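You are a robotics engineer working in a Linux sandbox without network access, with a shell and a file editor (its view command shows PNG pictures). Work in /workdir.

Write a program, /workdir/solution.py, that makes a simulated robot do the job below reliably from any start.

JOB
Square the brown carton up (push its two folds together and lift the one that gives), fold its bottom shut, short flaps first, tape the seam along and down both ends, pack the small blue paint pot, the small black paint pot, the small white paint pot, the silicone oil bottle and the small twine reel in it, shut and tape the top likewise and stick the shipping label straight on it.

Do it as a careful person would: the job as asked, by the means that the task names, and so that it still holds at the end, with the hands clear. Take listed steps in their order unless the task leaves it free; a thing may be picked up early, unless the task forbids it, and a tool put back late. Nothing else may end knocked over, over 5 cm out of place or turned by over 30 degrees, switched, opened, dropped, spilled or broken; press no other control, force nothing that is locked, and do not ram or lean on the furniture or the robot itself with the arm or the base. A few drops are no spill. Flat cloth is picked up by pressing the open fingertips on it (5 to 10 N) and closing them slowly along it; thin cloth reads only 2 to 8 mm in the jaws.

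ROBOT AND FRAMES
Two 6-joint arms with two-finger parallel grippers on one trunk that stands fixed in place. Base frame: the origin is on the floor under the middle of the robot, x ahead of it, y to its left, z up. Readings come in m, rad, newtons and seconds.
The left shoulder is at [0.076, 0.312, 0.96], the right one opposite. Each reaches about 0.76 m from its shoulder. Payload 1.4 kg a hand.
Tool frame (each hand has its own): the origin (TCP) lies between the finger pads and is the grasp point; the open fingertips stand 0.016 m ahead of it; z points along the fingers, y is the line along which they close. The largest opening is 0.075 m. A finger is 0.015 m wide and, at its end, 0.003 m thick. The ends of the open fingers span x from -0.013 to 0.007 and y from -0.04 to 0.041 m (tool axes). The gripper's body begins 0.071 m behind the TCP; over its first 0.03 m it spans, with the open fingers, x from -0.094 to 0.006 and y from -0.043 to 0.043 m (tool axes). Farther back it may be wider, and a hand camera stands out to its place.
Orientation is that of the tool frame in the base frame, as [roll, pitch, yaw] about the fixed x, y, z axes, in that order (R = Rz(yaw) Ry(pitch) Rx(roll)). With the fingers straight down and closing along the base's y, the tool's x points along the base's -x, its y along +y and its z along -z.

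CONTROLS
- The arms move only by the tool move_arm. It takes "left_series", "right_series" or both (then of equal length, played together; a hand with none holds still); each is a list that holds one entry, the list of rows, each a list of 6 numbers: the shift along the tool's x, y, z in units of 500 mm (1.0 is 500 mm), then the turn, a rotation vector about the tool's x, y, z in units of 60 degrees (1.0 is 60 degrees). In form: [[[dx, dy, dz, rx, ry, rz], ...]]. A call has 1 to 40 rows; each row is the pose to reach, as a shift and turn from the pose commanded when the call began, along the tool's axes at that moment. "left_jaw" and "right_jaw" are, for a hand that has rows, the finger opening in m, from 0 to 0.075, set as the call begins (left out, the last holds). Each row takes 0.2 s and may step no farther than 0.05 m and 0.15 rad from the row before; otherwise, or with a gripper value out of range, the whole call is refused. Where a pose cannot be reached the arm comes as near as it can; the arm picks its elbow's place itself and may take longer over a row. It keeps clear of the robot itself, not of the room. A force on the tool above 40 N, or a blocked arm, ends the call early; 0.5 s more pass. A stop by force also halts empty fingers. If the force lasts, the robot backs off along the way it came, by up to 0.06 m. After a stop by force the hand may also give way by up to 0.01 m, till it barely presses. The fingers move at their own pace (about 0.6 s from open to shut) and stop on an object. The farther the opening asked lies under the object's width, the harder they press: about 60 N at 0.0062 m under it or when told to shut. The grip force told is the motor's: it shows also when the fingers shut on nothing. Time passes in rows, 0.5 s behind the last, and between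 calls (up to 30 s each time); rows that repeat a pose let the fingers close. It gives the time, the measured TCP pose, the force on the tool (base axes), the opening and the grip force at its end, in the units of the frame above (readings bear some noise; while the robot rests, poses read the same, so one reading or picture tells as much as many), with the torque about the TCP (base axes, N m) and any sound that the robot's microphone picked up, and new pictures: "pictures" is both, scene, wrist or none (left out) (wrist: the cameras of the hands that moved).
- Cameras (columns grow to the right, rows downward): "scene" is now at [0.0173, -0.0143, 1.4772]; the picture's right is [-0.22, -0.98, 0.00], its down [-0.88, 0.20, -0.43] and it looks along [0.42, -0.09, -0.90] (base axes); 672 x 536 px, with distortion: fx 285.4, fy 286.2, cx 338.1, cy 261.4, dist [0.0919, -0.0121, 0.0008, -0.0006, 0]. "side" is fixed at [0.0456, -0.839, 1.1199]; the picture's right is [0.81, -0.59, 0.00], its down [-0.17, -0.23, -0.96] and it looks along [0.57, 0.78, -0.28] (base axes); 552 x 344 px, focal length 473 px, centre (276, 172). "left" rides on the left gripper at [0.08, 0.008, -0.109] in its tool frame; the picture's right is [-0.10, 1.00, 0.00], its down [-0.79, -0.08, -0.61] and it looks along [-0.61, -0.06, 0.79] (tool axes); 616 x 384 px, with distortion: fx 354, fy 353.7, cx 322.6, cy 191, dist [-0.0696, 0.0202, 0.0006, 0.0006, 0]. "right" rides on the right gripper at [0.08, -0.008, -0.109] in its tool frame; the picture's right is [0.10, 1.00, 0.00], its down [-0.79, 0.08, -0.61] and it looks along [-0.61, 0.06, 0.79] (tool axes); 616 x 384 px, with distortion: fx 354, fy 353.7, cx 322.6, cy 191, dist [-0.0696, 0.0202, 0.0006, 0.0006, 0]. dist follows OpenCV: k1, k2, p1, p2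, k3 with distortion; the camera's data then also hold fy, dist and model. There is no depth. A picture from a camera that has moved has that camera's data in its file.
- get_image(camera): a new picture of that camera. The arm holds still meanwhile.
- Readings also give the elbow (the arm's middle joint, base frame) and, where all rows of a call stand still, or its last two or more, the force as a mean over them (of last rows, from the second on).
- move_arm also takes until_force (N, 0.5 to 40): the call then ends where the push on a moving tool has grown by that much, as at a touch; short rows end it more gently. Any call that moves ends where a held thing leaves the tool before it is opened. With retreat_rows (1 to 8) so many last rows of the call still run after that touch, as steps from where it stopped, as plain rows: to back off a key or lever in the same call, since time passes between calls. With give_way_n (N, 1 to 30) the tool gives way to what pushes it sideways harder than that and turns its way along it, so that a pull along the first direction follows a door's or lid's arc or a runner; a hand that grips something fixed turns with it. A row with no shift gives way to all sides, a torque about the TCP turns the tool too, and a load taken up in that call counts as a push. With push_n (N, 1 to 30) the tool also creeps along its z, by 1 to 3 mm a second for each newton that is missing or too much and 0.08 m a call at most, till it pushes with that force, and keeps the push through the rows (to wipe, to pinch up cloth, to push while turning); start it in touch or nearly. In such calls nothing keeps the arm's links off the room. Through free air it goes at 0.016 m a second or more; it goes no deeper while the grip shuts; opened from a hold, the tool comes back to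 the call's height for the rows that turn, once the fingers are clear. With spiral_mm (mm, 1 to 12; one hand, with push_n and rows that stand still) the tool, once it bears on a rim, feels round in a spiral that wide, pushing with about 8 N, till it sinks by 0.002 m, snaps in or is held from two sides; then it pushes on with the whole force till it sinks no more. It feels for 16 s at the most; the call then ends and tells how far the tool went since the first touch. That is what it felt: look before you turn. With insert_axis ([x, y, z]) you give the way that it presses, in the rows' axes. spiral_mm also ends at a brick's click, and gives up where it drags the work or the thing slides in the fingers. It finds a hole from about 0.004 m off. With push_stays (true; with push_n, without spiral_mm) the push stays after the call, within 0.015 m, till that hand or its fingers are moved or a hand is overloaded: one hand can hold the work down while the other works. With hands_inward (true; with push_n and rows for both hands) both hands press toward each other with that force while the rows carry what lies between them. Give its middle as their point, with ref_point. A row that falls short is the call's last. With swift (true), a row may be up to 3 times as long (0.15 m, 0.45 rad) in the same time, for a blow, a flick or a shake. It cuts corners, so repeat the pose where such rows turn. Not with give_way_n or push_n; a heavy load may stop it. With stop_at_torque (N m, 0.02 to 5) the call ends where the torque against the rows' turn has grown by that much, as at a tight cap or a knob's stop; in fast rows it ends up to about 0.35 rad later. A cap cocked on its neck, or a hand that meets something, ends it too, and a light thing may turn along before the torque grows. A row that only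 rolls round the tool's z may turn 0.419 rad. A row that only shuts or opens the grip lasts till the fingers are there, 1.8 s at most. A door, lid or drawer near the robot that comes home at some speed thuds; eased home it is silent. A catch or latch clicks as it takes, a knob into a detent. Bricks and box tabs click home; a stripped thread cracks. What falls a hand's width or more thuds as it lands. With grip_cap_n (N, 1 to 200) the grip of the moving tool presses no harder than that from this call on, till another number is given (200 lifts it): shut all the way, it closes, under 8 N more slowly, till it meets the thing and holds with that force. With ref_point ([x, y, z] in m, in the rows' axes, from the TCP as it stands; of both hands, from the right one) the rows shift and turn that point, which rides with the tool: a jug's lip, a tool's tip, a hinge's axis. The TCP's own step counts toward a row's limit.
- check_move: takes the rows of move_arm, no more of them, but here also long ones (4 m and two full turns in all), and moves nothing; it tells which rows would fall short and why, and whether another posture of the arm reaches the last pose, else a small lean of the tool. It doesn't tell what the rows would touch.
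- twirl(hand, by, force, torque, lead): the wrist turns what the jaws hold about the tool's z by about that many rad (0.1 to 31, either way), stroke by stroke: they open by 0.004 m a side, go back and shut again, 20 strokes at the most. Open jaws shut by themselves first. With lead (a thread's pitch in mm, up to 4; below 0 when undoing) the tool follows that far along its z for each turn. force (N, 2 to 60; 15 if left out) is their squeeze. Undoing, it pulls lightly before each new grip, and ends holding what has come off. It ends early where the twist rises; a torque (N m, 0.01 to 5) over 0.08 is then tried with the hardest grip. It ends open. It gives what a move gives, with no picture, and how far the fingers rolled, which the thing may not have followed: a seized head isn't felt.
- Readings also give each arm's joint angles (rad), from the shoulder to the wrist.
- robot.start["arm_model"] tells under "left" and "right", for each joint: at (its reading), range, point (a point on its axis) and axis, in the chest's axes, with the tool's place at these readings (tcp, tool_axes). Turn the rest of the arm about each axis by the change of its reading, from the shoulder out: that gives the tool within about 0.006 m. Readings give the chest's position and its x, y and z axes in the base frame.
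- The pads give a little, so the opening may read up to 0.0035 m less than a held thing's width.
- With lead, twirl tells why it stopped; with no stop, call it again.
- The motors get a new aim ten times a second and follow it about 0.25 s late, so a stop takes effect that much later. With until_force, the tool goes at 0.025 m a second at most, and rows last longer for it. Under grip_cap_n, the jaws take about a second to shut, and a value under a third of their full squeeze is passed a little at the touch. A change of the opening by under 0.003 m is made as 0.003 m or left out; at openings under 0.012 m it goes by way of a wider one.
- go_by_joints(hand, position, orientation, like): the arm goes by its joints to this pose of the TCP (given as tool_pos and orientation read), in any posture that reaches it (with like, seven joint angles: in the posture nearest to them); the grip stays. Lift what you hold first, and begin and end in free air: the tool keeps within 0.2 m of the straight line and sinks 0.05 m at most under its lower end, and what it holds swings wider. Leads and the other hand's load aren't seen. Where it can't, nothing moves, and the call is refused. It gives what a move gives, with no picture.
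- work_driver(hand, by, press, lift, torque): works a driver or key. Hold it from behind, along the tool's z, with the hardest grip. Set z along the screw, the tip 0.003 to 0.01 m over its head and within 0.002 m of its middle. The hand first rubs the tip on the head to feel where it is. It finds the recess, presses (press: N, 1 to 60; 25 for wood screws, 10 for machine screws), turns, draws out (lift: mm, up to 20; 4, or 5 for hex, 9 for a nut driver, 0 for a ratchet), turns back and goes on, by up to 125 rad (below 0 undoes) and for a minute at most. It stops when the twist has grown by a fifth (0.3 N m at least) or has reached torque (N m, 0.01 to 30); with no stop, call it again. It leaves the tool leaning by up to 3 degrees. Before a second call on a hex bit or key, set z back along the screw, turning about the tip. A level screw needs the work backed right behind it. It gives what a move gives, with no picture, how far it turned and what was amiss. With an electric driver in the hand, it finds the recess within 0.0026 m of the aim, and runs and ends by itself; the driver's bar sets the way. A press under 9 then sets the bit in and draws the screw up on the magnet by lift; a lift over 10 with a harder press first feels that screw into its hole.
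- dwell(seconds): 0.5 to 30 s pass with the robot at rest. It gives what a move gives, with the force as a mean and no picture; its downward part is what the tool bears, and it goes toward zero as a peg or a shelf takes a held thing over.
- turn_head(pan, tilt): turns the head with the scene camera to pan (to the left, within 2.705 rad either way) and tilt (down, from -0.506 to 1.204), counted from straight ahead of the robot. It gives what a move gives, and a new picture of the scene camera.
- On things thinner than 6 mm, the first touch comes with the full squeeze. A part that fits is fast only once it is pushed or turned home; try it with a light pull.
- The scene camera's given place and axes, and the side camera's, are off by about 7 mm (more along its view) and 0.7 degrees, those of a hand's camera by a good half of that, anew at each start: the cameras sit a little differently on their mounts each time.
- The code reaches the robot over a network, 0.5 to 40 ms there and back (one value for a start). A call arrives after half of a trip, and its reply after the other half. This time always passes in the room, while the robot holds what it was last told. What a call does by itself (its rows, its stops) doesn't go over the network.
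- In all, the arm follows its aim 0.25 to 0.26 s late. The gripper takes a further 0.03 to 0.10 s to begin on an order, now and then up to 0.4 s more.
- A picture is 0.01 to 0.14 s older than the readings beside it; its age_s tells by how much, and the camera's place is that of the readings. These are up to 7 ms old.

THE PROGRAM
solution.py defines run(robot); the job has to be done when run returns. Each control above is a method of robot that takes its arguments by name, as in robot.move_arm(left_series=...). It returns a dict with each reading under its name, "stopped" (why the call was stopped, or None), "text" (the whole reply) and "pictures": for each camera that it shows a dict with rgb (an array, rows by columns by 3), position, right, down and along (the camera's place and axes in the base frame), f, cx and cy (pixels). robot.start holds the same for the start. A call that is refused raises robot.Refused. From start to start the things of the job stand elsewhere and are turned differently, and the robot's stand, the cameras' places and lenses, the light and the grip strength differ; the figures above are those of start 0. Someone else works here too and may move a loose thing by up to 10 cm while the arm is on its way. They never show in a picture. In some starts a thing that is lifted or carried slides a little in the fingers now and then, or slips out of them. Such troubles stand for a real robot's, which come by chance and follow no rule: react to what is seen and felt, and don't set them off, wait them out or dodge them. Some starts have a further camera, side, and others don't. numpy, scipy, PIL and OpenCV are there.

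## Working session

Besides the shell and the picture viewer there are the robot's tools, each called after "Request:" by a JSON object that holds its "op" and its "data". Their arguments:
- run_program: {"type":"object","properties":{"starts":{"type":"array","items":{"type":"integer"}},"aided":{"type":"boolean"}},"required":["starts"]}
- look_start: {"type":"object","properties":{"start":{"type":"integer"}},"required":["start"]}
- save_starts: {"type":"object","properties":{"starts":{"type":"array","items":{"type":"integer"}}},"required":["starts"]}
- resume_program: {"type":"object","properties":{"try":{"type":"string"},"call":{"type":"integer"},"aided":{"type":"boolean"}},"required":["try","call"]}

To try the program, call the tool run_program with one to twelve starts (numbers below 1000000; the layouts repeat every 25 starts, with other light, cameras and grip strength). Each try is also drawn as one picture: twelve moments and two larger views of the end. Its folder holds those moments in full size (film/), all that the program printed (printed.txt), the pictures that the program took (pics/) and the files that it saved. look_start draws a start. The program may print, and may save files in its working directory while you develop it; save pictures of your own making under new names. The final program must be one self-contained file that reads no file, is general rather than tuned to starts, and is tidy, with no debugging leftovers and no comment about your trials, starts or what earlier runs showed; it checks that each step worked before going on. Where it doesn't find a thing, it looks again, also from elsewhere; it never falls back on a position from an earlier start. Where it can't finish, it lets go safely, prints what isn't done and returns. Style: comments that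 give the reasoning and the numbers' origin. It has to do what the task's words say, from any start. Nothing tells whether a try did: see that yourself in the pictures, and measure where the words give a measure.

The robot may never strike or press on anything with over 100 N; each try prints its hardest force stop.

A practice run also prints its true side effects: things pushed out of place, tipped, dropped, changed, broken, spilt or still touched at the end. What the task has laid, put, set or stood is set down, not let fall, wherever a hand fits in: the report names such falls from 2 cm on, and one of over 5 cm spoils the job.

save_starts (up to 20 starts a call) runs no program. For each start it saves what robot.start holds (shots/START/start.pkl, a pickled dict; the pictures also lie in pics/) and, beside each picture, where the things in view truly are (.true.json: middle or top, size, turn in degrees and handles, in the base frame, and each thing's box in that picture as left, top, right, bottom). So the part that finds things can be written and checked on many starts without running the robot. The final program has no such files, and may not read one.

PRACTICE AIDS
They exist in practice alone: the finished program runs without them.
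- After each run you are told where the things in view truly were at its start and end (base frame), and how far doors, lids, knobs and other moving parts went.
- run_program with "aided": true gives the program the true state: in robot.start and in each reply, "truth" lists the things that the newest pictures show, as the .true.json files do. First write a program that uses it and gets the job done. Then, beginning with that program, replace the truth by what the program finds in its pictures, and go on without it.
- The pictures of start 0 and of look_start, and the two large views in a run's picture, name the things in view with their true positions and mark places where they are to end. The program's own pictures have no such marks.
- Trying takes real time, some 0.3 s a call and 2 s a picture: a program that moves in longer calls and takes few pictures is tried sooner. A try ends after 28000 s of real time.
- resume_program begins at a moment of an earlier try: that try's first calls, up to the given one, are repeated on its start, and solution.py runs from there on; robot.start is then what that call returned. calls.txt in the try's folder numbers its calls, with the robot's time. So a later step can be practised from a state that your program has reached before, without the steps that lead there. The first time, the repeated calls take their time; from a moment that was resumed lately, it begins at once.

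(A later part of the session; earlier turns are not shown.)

```bash
cd /workdir && cat src/p3_things.py
```

```text
from p2_picture import *  #dev

# ---------------------------------------------------------------------------------------------
# The things of the job, by their measured sizes
# ---------------------------------------------------------------------------------------------

RING = np.c_[np.cos(np.arange(16) * np.pi / 8), np.sin(np.arange(16) * np.pi / 8), np.zeros(16)]


def drum(radius, low, high, middle=ZERO):
    return np.r_[RING * radius + UP * low, RING * radius + UP * high] + middle


def cuboid(xs, ys, zs):
    return np.array(list(itertools.product(xs, ys, zs)))


def rigid(parts):
    """The model of a rigid thing: its parts at a given pose."""
    return lambda M: [(app(M, points), colour) for points, colour in parts]


# The carton, between the mid-planes of its walls. Its frame has y along the seam and z toward the
# end that is up; its sides are named as the robot sees them while it stands.
HALF_WIDTH, HALF_LENGTH, WALL, FLAP, CARD = 0.0775, 0.105, 0.101, 0.078, 0.0035
NEAR, LEFT, FAR, RIGHT = range(4)
OPEN, SHUT = np.zeros(4), np.full(4, 90.0)


def carton_wall(side, square):
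    """A frame in the middle of a wall, x outward; square is the angle between the walls."""
    across = Rz(square - 90) @ [HALF_WIDTH, 0, 0]
    middle = (-across, [0, HALF_LENGTH, 0], across, [0, -HALF_LENGTH, 0])[side]
    return frame(middle, Rz(180 - 90 * side + side % 2 * (square - 90)))


def carton_plates(middle, square, upper=OPEN, lower=OPEN):
    """For each side its wall, its upper flap and its lower flap."""
    plates = []
    for side in range(4):
        wall, width = middle @ carton_wall(side, square), 2 * (HALF_LENGTH, HALF_WIDTH)[side % 2]
        plates.append(Box(wall, [CARD, width, WALL]))
        for end, angle in ((1, upper[side]), (-1, lower[side])):
            # The short flaps are hinged one card's thickness deeper, so that they lie underneath.
            crease = frame(UP * end * (WALL / 2 - CARD * (side % 2)), Ry(-end * angle))
            plates.append(Box(wall @ crease @ frame(UP * end * FLAP / 2), [CARD, width - 0.005, FLAP]))
    return plates


def lying_plates(M, square, far_flaps=OPEN):
    """The carton on its long wall, whose middle is at M; y points along that wall to the left fold."""
    across = Rz(square - 90) @ [HALF_WIDTH, 0, 0]
    return carton_plates(M @ frame(UP * CARD / 2, Ry(-90)) @ frame(across), square, OPEN, far_flaps)


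def card(plates):
    return [(plate.corners(), 'card') for plate in plates]


def flat_carton(M):
    return card(lying_plates(M, 2))


# The tape gun lies on its side. Its frame is in the middle of the handle, x toward the head.
GUN_HEIGHT, GUN_WEIGHT, GUN_MIDDLE = 0.029, 3.7, np.array([0.115, 0.012, 0])
ROLL, ROLLER, ROLLER_RADIUS = np.array([0.13, 0.027, 0]), np.array([0.234, -0.032, 0]), 0.012
GUN_BALLS = np.array([(-0.04, 0, 0, 0.025), (0, 0, 0, 0.025), (0.04, 0, 0, 0.025), (*ROLL, 0.058),
                      (0.17, 0, 0, 0.035), (0.225, -0.025, 0, 0.032)])
GUN_PARTS = [(cuboid((-0.06, 0.07), (-0.011, 0.011), (-0.0135, 0.0135)), 'red'),
             (np.r_[drum(0.012, -0.026, 0.026, ROLLER), drum(0.012, -0.026, 0.026, [0.18, 0, 0])], None),
             (drum(0.053, -0.0245, 0.0245, ROLL), 'tape')]
GUN_PLATE = np.c_[[0.057, 0.057, 0.156, 0.235, 0.226, 0.155], [-0.015, 0.04, 0.041, -0.025, -0.04, -0.025],
                  np.full(6, -0.028)]
OVER = frame(R=Rx(180))


def gun(M):
    """On its proper side it shows the roll's hub; on the other one a steel plate covers half of that."""
    if M[2, 2] > -0.5:
        return rigid([*GUN_PARTS, (drum(0.0355, 0.023, 0.024, ROLL), 'red')])(M)
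    return rigid([*GUN_PARTS, (drum(0.0355, -0.024, -0.023, ROLL), 'red'), (GUN_PLATE, None)])(M)


# The label lies on its feeder. Their frame is in the label's middle, x away from its free end.
LABEL_HEIGHT, LABEL = 0.075, cuboid((-0.057, 0.057), (-0.038, 0.038), (0, 0.0001))
FEEDER = cuboid((-0.028, 0.084), (-0.06, 0.06), (-LABEL_HEIGHT, -0.001))
label = rigid([(LABEL, 'white')])
feeder = rigid([(FEEDER, 'black'), (LABEL, 'white')])


class Item:
    """A thing to be packed, with its frame under its foot.

    It is taken by its top, with the TCP at the height grip; held is its width there.
    """

    def __init__(self, name, height, width, grip, held, parts):
        self.name, self.height, self.width, self.model = name, height, width, rigid(parts)
        self.grip, self.held = grip, held


def paint_pot(colour):
    # The paper label on the lower half may face any way.
    return Item(f'{colour} paint pot', 0.06, 0.044, 0.06, 0.037, [
        (drum(0.022, 0, 0.032), None), (drum(0.0215, 0.032, 0.038), colour), (drum(0.0187, 0.047, 0.0595), colour)])


MAT = 0.006
ITEMS = [paint_pot('blue'), paint_pot('black'), paint_pot('white'),
         Item('oil bottle', 0.074, 0.032, 0.054, 0.031,
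              [(drum(0.016, 0, 0.04), None), (np.r_[drum(0.0155, 0.04, 0.05), drum(0.008, 0.05, 0.06)], 'yellow'),
               (drum(0.0092, 0.062, 0.074), 'white')]),
         Item('twine reel', 0.052, 0.044, 0.048, 0.043,
              [(drum(0.0195, 0.003, 0.05), 'red'), (drum(0.022, 0.05, 0.052), 'buff')])]


# ---------------------------------------------------------------------------------------------
# Looking
# ---------------------------------------------------------------------------------------------

class Sighting:
    """Where a thing was seen, its further measures, and how far to trust that."""

    def __init__(self, pictures, pose, shape, doubt, share, score):
        self.pictures, self.pose, self.shape = pictures, pose, shape
        self.doubt, self.share, self.score, self.merit = doubt, share, score, score + 0.5 * share

    @property
    def sure(self):
        """Most of the outline is there, the colours fill it, and its place is known to 4 mm."""
        return bool(self.share > 0.55 and self.score > 0.35 and self.doubt[:2].max() < 0.004)

    @property
    def clear(self):
        """No second look is needed. A model with free measures can be bent to fit a wrong place."""
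        return self.sure and (self.share > 0.75 or not len(self.shape))


def measure(pictures, model, guess, shape=(), slack=()):
    """Fits model(pose, *shape) near a guess: the pose shifts and turns on the bench."""
    def placed(x):
        return frame(guess[:3, 3] + [x[0], x[1], 0], Rz(x[2]) @ guess[:3, :3])

    def parts(x):
        return model(placed(x), *(shape + x[3:]))

    x, doubt, share = fit(pictures, parts, [0.01, 0.01, 8, *slack], (0.016, 0.01, 0.006, 0.004))
    score = max(picture.best_shift(parts(x), ZERO[None])[1] for picture in pictures)
    return Sighting(pictures, placed(x), shape + x[3:], doubt, share, score)


def search(picture, model, middle, reach, turns=(0,), shape=(), slack=()):
    """The best sighting within reach (along x, y) of a pose, at about one of these turns from it."""
    # A thing looks much the same within 8 cm, so one drawing serves a tile of twice that.
    tiles = [np.linspace(-r, r, 2 * int(np.ceil(r / 0.08)) + 1) for r in reach]
    shifts = np.array(list(itertools.product(*[np.arange(0, 2 * (t[1] - t[0]), 0.003) - (t[1] - t[0])
                                               for t in tiles], [0])))
    found = []
    for x, y, by in itertools.product(tiles[0][1::2], tiles[1][1::2], turns):
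        seed = frame(middle[:3, 3] + [x, y, 0], Rz(by) @ middle[:3, :3])
        shift, score = picture.best_shift(model(seed, *shape), shifts)
        found.append((score, moved(seed, shift)))
    found.sort(key=lambda pair: -pair[0])
    return max((measure([picture], model, pose, shape, slack) for _, pose in found[:3]), key=lambda seen: seen.merit)


def bench_edge(picture):
    """The x at which the bench begins; its edge runs along y."""
    xs, ys = np.arange(0.14, 0.5, 0.003), np.arange(-0.72, 0.3, 0.01)
    pixels = picture.project(cuboid(xs, ys, [TABLE]))
    seen = (picture.at(picture.hidden, pixels) == 0).reshape(len(xs), -1)
    wood = picture.at(picture.layer('bench'), pixels).reshape(len(xs), -1)
    rise = (wood[4:] - wood[:-4]) * seen[4:] * seen[:-4]
    return xs[2 + np.convolve(rise.sum(1), np.ones(3), 'same').argmax()]


def ground(picture, x, y):
    """A level frame on the mat or the bench at x, y, and the share of a disc there that shows it."""
    pixels = picture.project(np.r_[RING[::2] * 0.015, RING * 0.03] + [x, y, TABLE + MAT / 2])
    seen = picture.at(picture.hidden, pixels) == 0
    mat, bench = ((picture.at(picture.layer(colour), pixels) * seen).mean() for colour in ('mat', 'bench'))
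    return frame([x, y, TABLE + MAT * (mat > bench)]), max(mat, bench)


# Pan and tilt from which the head sees the whole bench, and two others to look again from.
HEAD, OTHER_HEADS = (-0.35, 1.0), ((0.15, 0.95), (-0.8, 1.0))
BALL = np.r_[RING, RING[:, [2, 0, 1]], RING[:, [1, 2, 0]]]


class Eye:
    """The cameras. Its pictures come with corrected poses and with the arms marked as hidden."""

    def __init__(self, rig):
        self.rig, self.head, self.bench = rig, None, {}
        self.errors = {name: np.zeros(6) for name in ('scene', 'left', 'right')}
        self.mounts = {arm.name: inv(arm.reading) @ Picture(rig.robot.start['pictures'][arm.name]).told
                       for arm in rig.arms}

    def hand_cameras(self, arm, angles):
        return arm.posture(angles).tools @ self.mounts[arm.name] @ twist(self.errors[arm.name])

    def take(self, camera):
        picture = Picture(self.rig.call('get_image', camera=camera)['pictures'][camera])
        picture.pose = picture.told @ twist(self.errors[camera])
        for arm in self.rig.arms:
            if arm.name == camera:
                picture.pose = self.hand_cameras(arm, arm.angles)[0]
                # The hand is dark, so the dark pixels near its drawing are taken for it too.
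                hand = [finger_points(arm.opening, 1), finger_points(arm.opening, -1),
                        HAND_BODY[HAND_BODY[:, 2] > -0.09]]
                drawn = picture.draw([app(arm.pose, part) for part in hand])
                dark = (cv2.dilate(drawn, np.ones((31, 31))) > 0) & (picture.tones[..., 2] < 4.45)
                picture.hidden |= cv2.dilate(drawn | dark, np.ones((7, 7))) > 0
        for arm in self.rig.arms:
            if arm.name != camera:
                balls = arm.balls(loaded=False)
                balls = balls[app(inv(picture.pose), balls[:, :3])[:, 2] > balls[:, 3] + 0.02]
                picture.hide([ball[:3] + (ball[3] + 0.005) * BALL for ball in balls])
        picture.bench = self.bench[camera] if camera in self.bench else bench_tones([picture])
        return picture

    def scene(self, head=HEAD):
        if head != self.head:
            self.rig.call('turn_head', pan=head[0], tilt=head[1])
            self.head = head
        return self.take('scene')

    def viewpoints(self, arm, points, boxes, count=7):
        """Postures, as unlike as can be, from which the hand's camera sees most of the points."""
        # The ranges keep the hand over the bench and the joints off their stops.
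        Q = np.random.default_rng(0).uniform([-1.3, -0.4, 0.6, -1.4, 0.3, -1.9],
                                             [1.5, 1.2, 2.6, 1.4, 2.8, 1.9], (200000, 6))
        cameras = self.hand_cameras(arm, Q)
        seen = (points - cameras[:, None, :3, 3]) @ cameras[:, :3, :3]
        u, v = np.moveaxis(seen[..., :2] / seen[..., 2:].clip(0.01), 2, 0)
        # The shut fingers fill a wedge at the bottom of the picture.
        share = ((abs(u) < 0.8) & (v > -0.48) & (v < np.minimum(0.35, abs(u) - 0.1))).mean(1)
        # From 33 degrees up, the camera looks over the things that stand beside the points.
        away = np.linalg.norm(seen.mean(1), axis=1)
        good = (share > 0.8) & (away < 0.58) & (cameras[:, 2, 3] - TABLE > 0.55 * away)
        Q = Q[good][arm.room(Q[good], boxes) > 0.04]
        self.candidates = len(Q)  #dev
        if len(Q) < count:
            raise Trouble(f'the {arm.name} camera cannot be brought over the carton')
        chosen = [Q[np.linalg.norm(Q - Q.mean(0), axis=1).argmax()]]
        while len(chosen) < count:
            chosen.append(Q[cdist(Q, chosen).min(1).argmax()])
        return sorted(chosen, key=lambda q: q[0])

    def calibrate(self, flat, scenes, views):
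        """Finds the joints' and cameras' errors from pictures of the flat carton, whose size is known.

        views holds (arm, angles, picture). Returns where the carton lies.
        """
        names = list(self.errors)
        for name in names:
            own = scenes if name == 'scene' else [picture for arm, _, picture in views if arm.name == name]
            self.bench[name] = bench_tones(own, app(flat, np.r_[RING * 0.03, RING * 0.06] + [0, -HALF_WIDTH, 0]))
            for picture in own:
                picture.bench, picture.layers = self.bench[name], {}

        def cameras(x):
            self.errors = dict(zip(names, x[3:21].reshape(3, 6)))
            self.rig.left.zero, self.rig.right.zero = x[21:].reshape(2, 6)
            return ([picture.told @ twist(self.errors['scene']) for picture in scenes]
                    + [self.hand_cameras(arm, angles)[0] for arm, angles, _ in views])

        def placed(x):
            return flat @ frame([x[0], x[1], 0], Rz(x[2]))

        # The cameras' errors are as the robot's description gives them; its 2 to 6 degrees at the
        # hand are shared among the joints, most at the wrist.
        spread = np.r_[0.02, 0.02, 2, 0.007, 0.007, 0.012, [0.012] * 3, 2 * ([0.003] * 3 + [0.006] * 3),
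                       2 * [0.02, 0.02, 0.02, 0.035, 0.045, 0.05]]
        x, _, share = fit(scenes + [picture for _, _, picture in views], lambda x: flat_carton(placed(x)),
                          spread, (0.06, 0.04, 0.025, 0.015, 0.008, 0.004), cameras)
        print('  calibration', round(share, 2), (x[3:6] * 1000).round(), np.degrees(x[21:]).round(1))  #dev
        if share < 0.6:
            self.bench = {}
            cameras(0 * x)
            raise Trouble('the pictures of the flat carton do not agree')
        return placed(x)
```

```bash
cd /workdir && cat src/p4_bench.py
```

```text
from p3_things import *  #dev

# ---------------------------------------------------------------------------------------------
# The job: what is known of the bench, and the tape gun's handling
# ---------------------------------------------------------------------------------------------

PARKED = {'left': frame([0.2, 0.58, 1.0], aim(50, 10)), 'right': frame([0.0, -0.66, 0.98], aim(-100, 10))}
# Before anything is found: all that lies on the bench is under 0.1 m high, but for a card that
# stands at its back.
LYING_THINGS = block(on_table(0.6, 0), 0.8, 1.8, 0.09)
BACK, BACK_HEIGHT = 0.68, 0.29


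def handle_grip(side, tilt, along=0.025, up=-0.002):
    """A tool pose in the gun's frame. The fingers lean toward the nose; with side 1 the camera is on that side."""
    return frame([along, 0, up], axes(Ry(-tilt) @ -UP, [side, 0, 0]))


# The plain grips reach the gun as it is found, with more tilt the farther off that is. The working
# grip is turned half round, so that the wrist can hold the gun nose down at the carton; it needs the
# gun to lie turned outward. A gun that has fallen may need one of the other turned grips.
PLAIN_GRIPS = [handle_grip(-1, tilt) for tilt in (0, 12, 24, 36)]
TURNED_GRIPS = [handle_grip(1, tilt) for tilt in (0, 12, -12, -24)]
WORKING_GRIP = handle_grip(1, 15, 0.048, -0.005)
HANDLE = 0.014, 0.028  # what the opening reads on it
FULL_GRIP, LOOSE = 200, 10

STARTED, SPRUNG = 22, 50  # a flap that has been bent to 45 or 90 degrees springs back to these
FOLDED = 33  # from this angle on, a fingertip takes a long flap down without sliding the carton
BOTTOM_UP, UPRIGHT = 0.177, 0.101  # height of the upper creases, on open flaps and on the bottom
# Edges of the fingers from tip to root: the four of the shut pair, and the back of one open finger.
SHUT_EDGES = np.array([[(tip, side * 0.003, 0.016), (root, side * 0.018, -0.04)]
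                       for tip, root in ((-0.012, -0.058), (0.006, 0.006)) for side in (-1, 1)])
OPEN_EDGE = np.array([[(-0.003, -0.0405, 0.016), (-0.003, -0.0595, -0.04)]])


class Standing:
    """The standing carton: its frame on the bench, its upper creases' height, its flaps' angles."""

    def __init__(self, pose, rim, square):
        self.pose, self.rim, self.square, self.flaps = pose, rim, square, OPEN.copy()

    def plates(self, pose, square, *flaps):
        return carton_plates(pose @ frame(UP * (self.rim - WALL / 2)), square, flaps,
                             OPEN if self.rim == BOTTOM_UP else SHUT)

    def model(self, pose, *shape):
        return card(self.plates(pose, *shape))

    def box(self):
        above = FLAP * np.cos(np.radians(min(self.flaps.min(), 85)))
        skew = HALF_WIDTH * abs(np.cos(np.radians(self.square)))
        return block(self.pose, 2 * HALF_WIDTH + CARD, 2 * (HALF_LENGTH + skew) + CARD, self.rim + above)

    def in_view(self):
        """The flaps whose angles a picture can tell: the long ones hide the short ones once they lean."""
        return (NEAR, FAR) if self.flaps[[NEAR, FAR]].max() > 15 else (NEAR, FAR, LEFT, RIGHT)

    def outline(self, picture, side=None, angle=None):
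        """The pixels that the carton covers, or would cover with one flap at another angle."""
        flaps = np.where(np.arange(4) == side, angle, self.flaps)
        return picture.draw([plate.corners() for plate in self.plates(self.pose, self.square, *flaps)]) > 0

    def raised_flaps(self, picture):
        """The flaps' angles, put right where card shows beyond the outline as a raised flap would."""
        flaps = self.flaps.copy()
        beyond = (cv2.dilate(self.outline(picture).astype(np.uint8), np.ones((5, 5))) == 0) & ~picture.hidden
        for side, angle in itertools.product(self.in_view(), (SPRUNG, STARTED, 0)):
            only = beyond & self.outline(picture, side, angle)
            if angle < self.flaps[side] - 15 and only.sum() > 25 and picture.layer('card')[only].mean() > 0.75:
                flaps[side] = angle
        return flaps

    def point(self, x, y, z=0.0):
        """A point in the carton's axes, with z counted from the upper creases."""
        return app(self.pose, [x, y, self.rim + z])

    def aim(self, heading, tilt, roll=0.0):
        return self.pose[:3, :3] @ aim(heading, tilt, roll)

    def flap(self, side, angle=0.0):
        """A frame in the middle of a flap's crease: z along the flap, x out of its outer face."""
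        return self.pose @ carton_wall(side, self.square) @ frame(UP * self.rim, Ry(-angle))

    def way_down(self, side, last):
        """Angles 8 degrees apart for a finger that folds a flap, from well outside of it."""
        return range(last, int(self.flaps[side]) - 16, -8)[::-1]

    def folding(self, side, angle, R, place, reach=0.056, edges=SHUT_EDGES):
        """The tool pose in which a finger holds a flap at this angle, at a place along its crease.

        At first the finger's slanting edge bears on the flap's free edge, which presses the carton
        down and keeps it from sliding. Once the flap lies along the finger, the tip takes over.
        """
        flap, runs = self.flap(side, angle), edges[:, 1] - edges[:, 0]
        seen = runs @ R.T @ self.flap(side)[:3, :3]
        slants = np.degrees(np.arctan2(-seen[:, 0], seen[:, 2]))
        k = slants.argmax()
        if angle >= slants[k]:
            return touching(app(flap, [0, place, reach]), R, edges[k, 0])
        share = (FLAP - reach) / np.hypot(seen[k, 0], seen[k, 2])
        return touching(app(flap, [0, place + share * seen[k, 1], FLAP]), R, edges[k, 0] + share * runs[k])


class Workplace:
    """Keeps track of the things on the bench, and finds them again when they have moved."""

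    def __init__(self, robot):
        self.rig = Rig(robot)
        self.left, self.right = self.rig.arms
        self.eye = Eye(self.rig)
        self.edge = None
        self.lying, self.square, self.far_flaps = None, 2.0, OPEN  # the carton while it does not stand
        self.carton = None
        self.gun = self.gun_home = self.gun_rest = self.grip = None
        self.feeder = None
        self.items = {}

    def feeder_box(self):
        return Box(self.feeder @ frame([0.015, 0, -LABEL_HEIGHT / 2]), [0.145, 0.12, LABEL_HEIGHT])

    def clutter(self, *without):
        """Boxes round all that is on the bench, but for the things named."""
        if self.edge is None:
            return [LYING_THINGS, block(on_table(BACK + 0.2, -0.15), 0.4, 0.8, BACK_HEIGHT)]
        boxes = {'back': block(on_table(max(BACK, self.edge + 0.44) + 0.2, -0.15), 0.4, 0.8, BACK_HEIGHT),
                 'feeder': self.feeder_box()}
        if self.carton is not None:
            boxes['carton'] = self.carton.box()
        else:
            corners = np.concatenate([plate.corners() for plate in lying_plates(frame(), self.square, self.far_flaps)])
            low, high = corners.min(0), corners.max(0)
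            boxes['carton'] = Box(self.lying @ frame((low + high) / 2), high - low)
        if self.grip is None:
            boxes['handle'] = Box(self.gun, [0.12, 0.022, 0.03])
            boxes['gun'] = Box(self.gun @ frame([0.16, 0.018, 0]), [0.17, 0.125, 2 * GUN_HEIGHT])
        for item, pose in self.items.items():
            boxes[item] = block(pose, item.width, item.width, item.height)
        return [box for name, box in boxes.items() if name not in without]

    def park(self, *arms):
        """Move hands out of the head camera's view."""
        for arm in arms or self.rig.arms:
            if apart(arm.pose, PARKED[arm.name]) > 0.06:
                arm.travel(PARKED[arm.name], self.clutter())

    def find(self, what, model, middle, reach, turns=(0,), shape=(), slack=(), picture=None, free=None):
        """Search round one or more poses; if that fails, again with the free hands parked and the head turned."""
        def pictures():
            yield picture or self.eye.scene()
            self.park(*(self.rig.arms if free is None else free))
            for head in (HEAD, *OTHER_HEADS):
                yield self.eye.scene(head)

        sightings = []
        for each in pictures():
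            seen = max((search(each, model, pose, reach, turns, shape, slack)
                        for pose in np.reshape(middle, (-1, 4, 4))), key=lambda seen: seen.merit)
            check(what, seen, each, model)  #dev
            if seen.clear:
                return seen
            sightings += [seen] * seen.sure
        if not sightings:
            raise Trouble(f'the {what} is not to be seen')
        return max(sightings, key=lambda seen: seen.share)

    def track(self, what, model, pose, turns=(0,), shape=(), slack=(), hand=None, picture=None, free=None):
        """Measure a thing where it was last, with a hand's camera if one is given, or else search."""
        near = self.eye.take(hand.name) if hand else picture or self.eye.scene()
        seen = measure([near], model, pose, shape, slack)
        check(what, seen, near, model)  #dev
        if seen.clear:
            return seen
        # Someone else may have moved it by 0.1 m.
        return self.find(what, model, pose, (0.14, 0.14), turns, shape, slack, None if hand else near, free)

    def approach(self, locate, hover):
        """Bring the hands near a thing, and again if it has moved meanwhile or they had to leave."""
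        pose = locate(False)
        for _ in range(3):
            hover()
            hands = [arm.pose for arm in self.rig.arms]
            before, pose = pose, locate(True)
            if apart(pose, before) < 0.012 and np.linalg.norm(turn_between(pose, before)) < 0.15:
                if any(apart(arm.pose, hand) > 0.02 for arm, hand in zip(self.rig.arms, hands)):
                    hover()
                return
        raise Trouble('it does not stay in its place')

    def lying_model(self, pose, square):
        return card(lying_plates(pose, square, self.far_flaps))

    def locate_lying(self, near=False):
        seen = self.track('carton', self.lying_model, self.lying, range(-30, 31, 10), [self.square],
                          [0.1 if self.square < 3 else 8])
        self.lying, self.square = seen.pose, seen.shape[0]
        return self.lying

    def locate_carton(self, near=False, free=None):
        """With a hand near it, less of the carton is seen, so its shape is then taken as known."""
        carton, picture = self.carton, self.eye.scene()
        for _ in range(2):
            seen = self.track('carton', carton.model, carton.pose, range(-75, 91, 15), [carton.square, *carton.flaps],
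                              [1] * 5 if near else [5, 6, 6, 6, 6], picture=picture, free=free)
            carton.pose, carton.square, carton.flaps, picture = seen.pose, seen.shape[0], seen.shape[1:], seen.pictures[0]
            expected, carton.flaps = carton.flaps, carton.raised_flaps(picture)
            if (carton.flaps == expected).all():
                break
            print('   OPEN', carton.flaps.round())  #dev
        return carton.pose

    def locate_item(self, item, hand=None, picture=None):
        seen = self.track(item.name, item.model, self.items[item], hand=hand, picture=picture)
        # Whether it stands on the mat or beside it makes 4 mm in its measured place.
        foot = ground(seen.pictures[0], *seen.pose[:2, 3])[0]
        if abs(foot[2, 3] - seen.pose[2, 3]) > MAT / 2:
            foot[:3, 3] = measure(seen.pictures, item.model, foot).pose[:3, 3]
        self.items[item] = foot
        return foot

    def look_at_end(self):
        """A picture of the standing carton's right end and top, from the right hand's camera."""
        arm, carton = self.right, self.carton
        # The camera sees this place, in tool axes, from 0.3 m and just clear of the fingertips.
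        in_view = np.array([-0.05, 0, 0.16])
        poses = [touching(carton.point(0, -HALF_LENGTH, -0.03), carton.aim(heading, tilt), in_view)
                 for heading in (80, 70, 60, 50) for tilt in (38, 30, 22)]
        arm.travel(arm.choose(poses, lambda pose: [pose], self.clutter())[0], self.clutter(), 0.075)
        picture = self.eye.take('right')
        self.park(arm)
        return picture

    def tape_on_end(self, picture):
        """Places (x, z from the bench) in a 4 mm grid on the right end wall that show tape."""
        grid = cuboid(np.arange(-0.1, 0.1, 0.004), [-HALF_LENGTH - CARD / 2], np.arange(0, self.carton.rim - 0.004, 0.004))
        taped = grid[picture.at(picture.layer('tape'), picture.project(app(self.carton.pose, grid))) > 0.5]
        keep(picture, self.carton.model(self.carton.pose, 90, *self.carton.flaps), 'end'); print('   end', len(taped), *((taped.min(0), taped.max(0), np.median(taped, axis=0)) if len(taped) else ()))  #dev
        return taped[:, ::2]

    def see_flaps(self):
        """From above, a half-raised long flap hides in the carton's outline; from the end it shows."""
        carton = self.carton
        self.locate_carton()
        pictures = [self.eye.scene(), self.look_at_end()]

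        def agreement(side, angle):
            # Of angles that the pictures cannot tell apart, the one that was expected wins.
            return sum((picture.layer('card') - 0.5)[carton.outline(picture, side, angle) & ~picture.hidden].sum()
                       for picture in pictures) - abs(angle - carton.flaps[side])

        for side in 2 * carton.in_view():
            carton.flaps[side] = max([carton.flaps[side], *range(0, 91, 6)], key=lambda angle: agreement(side, angle))
        print('   flaps', carton.flaps.round(), flaps()); [keep(p, carton.model(carton.pose, carton.square, *carton.flaps), 'flaps') for p in pictures]  #dev

    def see_which_way_up(self):
        """With its bottom taped it has one outline whichever way up it is; the tape on its end tells."""
        if self.carton is None:
            self.carton = Standing(self.lying @ frame([-FLAP / 2, 0, 0]), UPRIGHT, 90.0)
        self.carton = Standing(self.carton.pose, BOTTOM_UP, 90.0)
        self.carton.flaps = SHUT.copy()
        self.park()
        pose = self.find('carton', self.carton.model, self.carton.pose, (0.15, 0.15), range(-75, 91, 15),
                         [90, *SHUT], [3] * 5).pose
        self.carton.pose = pose
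        taped = self.tape_on_end(self.look_at_end())
        if len(taped) < 30:
            raise Trouble("no tape is seen on the carton's end")
        x, z = np.median(taped, axis=0)
        if z < 0.05:
            self.carton = Standing(pose, UPRIGHT, 90.0)
        elif z < 0.11 and x > 0:
            self.carton, self.lying, self.square = None, pose @ frame([FLAP / 2, 0, 0]), 90.0
        elif z < 0.11:
            raise Trouble('the carton lies with its opening away from the hands')

    def see_open_carton(self):
        """While all its flaps are open it may lie, flat or squared to any degree, or stand."""
        picture, standing = self.eye.scene(), Standing(self.lying, BOTTOM_UP, 85.0)
        lying = max((search(picture, self.lying_model, self.lying, (0.14, 0.14), range(-30, 31, 15), [square], [8])
                     for square in (2, 25, 50, 75, 100)), key=lambda seen: seen.merit)
        upright = search(picture, standing.model, self.lying @ frame([0.05, 0, 0]),
                         (0.16, 0.14), range(-30, 31, 15), [85, *OPEN], [8] * 5)
        check('carton', lying, picture, self.lying_model); print('   upright', round(upright.merit, 2), round(lying.merit, 2))  #dev
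        if not (lying.sure or upright.sure):
            raise Trouble('the carton is not to be seen')
        if upright.merit > lying.merit:
            self.carton, standing.pose, standing.square = standing, upright.pose, upright.shape[0]
        else:
            self.lying, self.square = lying.pose, max(lying.shape[0], 2)

    def survey(self):
        """Calibrate on the flat carton, then find everything else."""
        self.park()
        flat = self.find('flat carton', flat_carton, on_table(0.45, -0.18), (0.2, 0.2), range(-40, 41, 10)).pose
        scenes, views = [self.eye.scene()], []
        flat = measure(scenes, flat_carton, flat).pose
        for arm in self.rig.arms:
            outline = app(flat, RING * [0.14, 0.2, 0] + [0, -HALF_WIDTH, 0])
            for angles in self.eye.viewpoints(arm, outline, self.clutter()):
                arm.travel(arm.posture(angles).tools[0], self.clutter(), jaw=0)
                picture = self.eye.take(arm.name)
                views.append((arm, arm.angles, picture))
            self.park(arm)
        scenes.append(self.eye.scene())
        again = measure(scenes[1:], flat_carton, flat)
        if not again.sure or apart(again.pose, flat) > 0.003:
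            raise Trouble('the carton was moved during the calibration')
        self.lying = self.eye.calibrate(flat, scenes, views)
        picture = self.eye.scene()
        self.gun = self.gun_home = self.find('tape gun', gun, frame([0.44, -0.56, TABLE + GUN_HEIGHT]),
                                             (0.2, 0.24), range(-40, 41, 10), picture=picture).pose
        self.feeder = self.find('label', feeder, frame([0.6, 0.1, TABLE + LABEL_HEIGHT]), (0.2, 0.3),
                                range(-30, 31, 15), picture=picture).pose
        self.items = {item: self.find(item.name, item.model, frame([0.44, 0.12, TABLE + MAT]), (0.24, 0.32),
                                      picture=picture).pose for item in ITEMS}
        self.edge = bench_edge(picture)

    def locate_gun(self):
        """If it has fallen, it lies anywhere on the right of the bench, and on either of its sides."""
        seen, middle = measure([self.eye.scene()], gun, self.gun), frame([0.42, -0.58, TABLE + GUN_HEIGHT])
        if not (seen.clear and seen.share > 0.7):
            seen = self.find('tape gun', gun, [middle, middle @ OVER], (0.2, 0.28), range(0, 360, 20))
        check('tape gun', seen, seen.pictures[0], gun)  #dev
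        self.gun = seen.pose

    def take_gun(self, grip, free=None, force=FULL_GRIP):
        arm = self.right

        def locate(near):
            self.gun = self.track('tape gun', gun, self.gun, range(-30, 31, 10), hand=near and arm, free=free).pose
            return self.gun

        def hover():
            arm.travel(moved(self.gun @ grip, UP * 0.07), self.clutter(), jaw=0.06)

        self.approach(locate, hover)
        pose = self.gun @ grip
        arm.lead([moved(pose, UP * z) for z in (0.045, 0.025, 0.01, 0, 0)], step=0.012)
        if not HANDLE[0] < arm.grip(0, force) < HANDLE[1]:
            raise Trouble("the fingers missed the gun's handle")
        self.hold_gun(grip)
        trace_gun('grip')  #dev
        arm.go(moved(pose, UP * 0.02), moved(pose, UP * 0.1), step=0.02)
        trace_gun('lifted')  #dev
        self.feel_gun()

    def hold_gun(self, grip):
        self.grip = grip
        self.right.load = Load(np.c_[app(inv(grip), GUN_BALLS[:, :3]), GUN_BALLS[:, 3]], GUN_WEIGHT,
                               app(inv(grip), GUN_MIDDLE))

    def feel_gun(self):
        if self.right.opening < HANDLE[0]:
            raise Trouble('the gun has slipped out of the fingers')

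    def see_gun_in_hand(self):
        """Correct the grip by how the held gun is seen; it can slide and turn between the pads.

        The head sees the arm's own error too. Returns a grip that makes up for that, for use near here.
        """
        pictures = [self.eye.scene(), self.eye.take('right')]
        tool, (head, hand) = self.right.pose, [picture.pose for picture in pictures]
        shifts = cuboid(*[np.arange(-0.012, 0.013, 0.003)] * 2, [0])

        def held(grip):
            return gun(tool @ inv(grip))

        def fitted(grip):
            pictures[0].pose = head
            shift = pictures[0].best_shift(held(grip), shifts)[0]
            pictures[0].pose = moved(head, -shift)
            # The pads' normal is the tool's y, so it slides along x and z and turns about y.
            x, _, share = fit(pictures, lambda x: held(grip @ twist(x[:6])),
                              [0.008, 0.001, 0.004, 0.015, 0.06, 0.015, 0.004, 0.004, 0.004],
                              (0.016, 0.01, 0.006, 0.004), lambda x: [moved(head, -shift - x[6:]), hand])
            print('   droop', np.degrees(turn_between(self.grip, grip)).round(), 'arm', ((shift + x[6:]) * 1000).round()); check_held(x[:6], share, pictures, tool @ inv(grip @ twist(x[:6])), tool @ inv(self.grip))  #dev
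            return share, grip @ twist(x[:6]), shift + x[6:]

        # Its weight turns it by 2.5 degrees in the pads. Another angle has to fit clearly better.
        best = max((self.grip @ frame(R=Ry(droop)) for droop in range(-24, 25, 4)),
                   key=lambda grip: pictures[0].best_shift(held(grip), shifts)[1]
                   + pictures[1].best_shift(held(grip), ZERO[None])[1])
        usual, other = fitted(self.grip @ frame([0, 0, 0.002], Ry(2.5))), fitted(best)
        share, grip, shift = other if other[0] > usual[0] + 0.06 else usual
        if share < 0.4:
            raise Trouble('the gun is not as expected in the hand')
        self.hold_gun(grip)
        return grip @ inv(moved(tool, shift)) @ tool

    def put_gun(self, place):
        arm, pose = self.right, place @ self.grip
        arm.travel(moved(pose, UP * 0.09), self.clutter())
        self.feel_gun()
        arm.lead([moved(pose, UP * 0.04), moved(pose, UP * 0.012)])
        # With the weight no longer allowed for, the soft arm lets the gun down on the bench.
        arm.load, self.grip, self.gun = Load(), None, place
        arm.go(pose, step=0.01)
        arm.grip(0.06)
        arm.go(moved(pose, UP * 0.09))

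    def rest_for_gun(self):
        """A bare place, as far to the right as can be, at which both grips reach the gun."""
        plain = self.right.choose(PLAIN_GRIPS, lambda grip: [moved(self.gun_home @ grip, UP * z) for z in (0, 0.07)])[0]
        picture, grips = self.eye.scene(), (plain, WORKING_GRIP)
        bare = np.maximum(picture.layer('bench'), picture.draw([points for points, _ in gun(self.gun)]) > 0)
        head = np.r_[RING * 0.06 + ROLL, RING[::2] * 0.03 + ROLLER, RING[::2] * 0.03 + [0.19, -0.01, 0]]
        places = [frame([x, y, TABLE + GUN_HEIGHT], Rz(yaw)) for x, y, yaw
                  in itertools.product(np.arange(0.22, 0.43, 0.02), np.arange(-0.77, -0.52, 0.02), range(0, 46, 5))]

        def cost(place):
            taken = 1 - picture.at(bare, picture.project(app(place, head - UP * GUN_HEIGHT))).mean()
            return 2 * taken + 0.7 * app(place, ROLL)[1]

        # The gun rests on its roll, which has to be well on the bench.
        return self.right.choose([place for place in places if app(place, ROLL)[0] > self.edge + 0.065],
                                 lambda place: [moved(place @ grip, UP * z) for grip in grips for z in (0, 0.07)],
                                 cost=cost)[0]
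```

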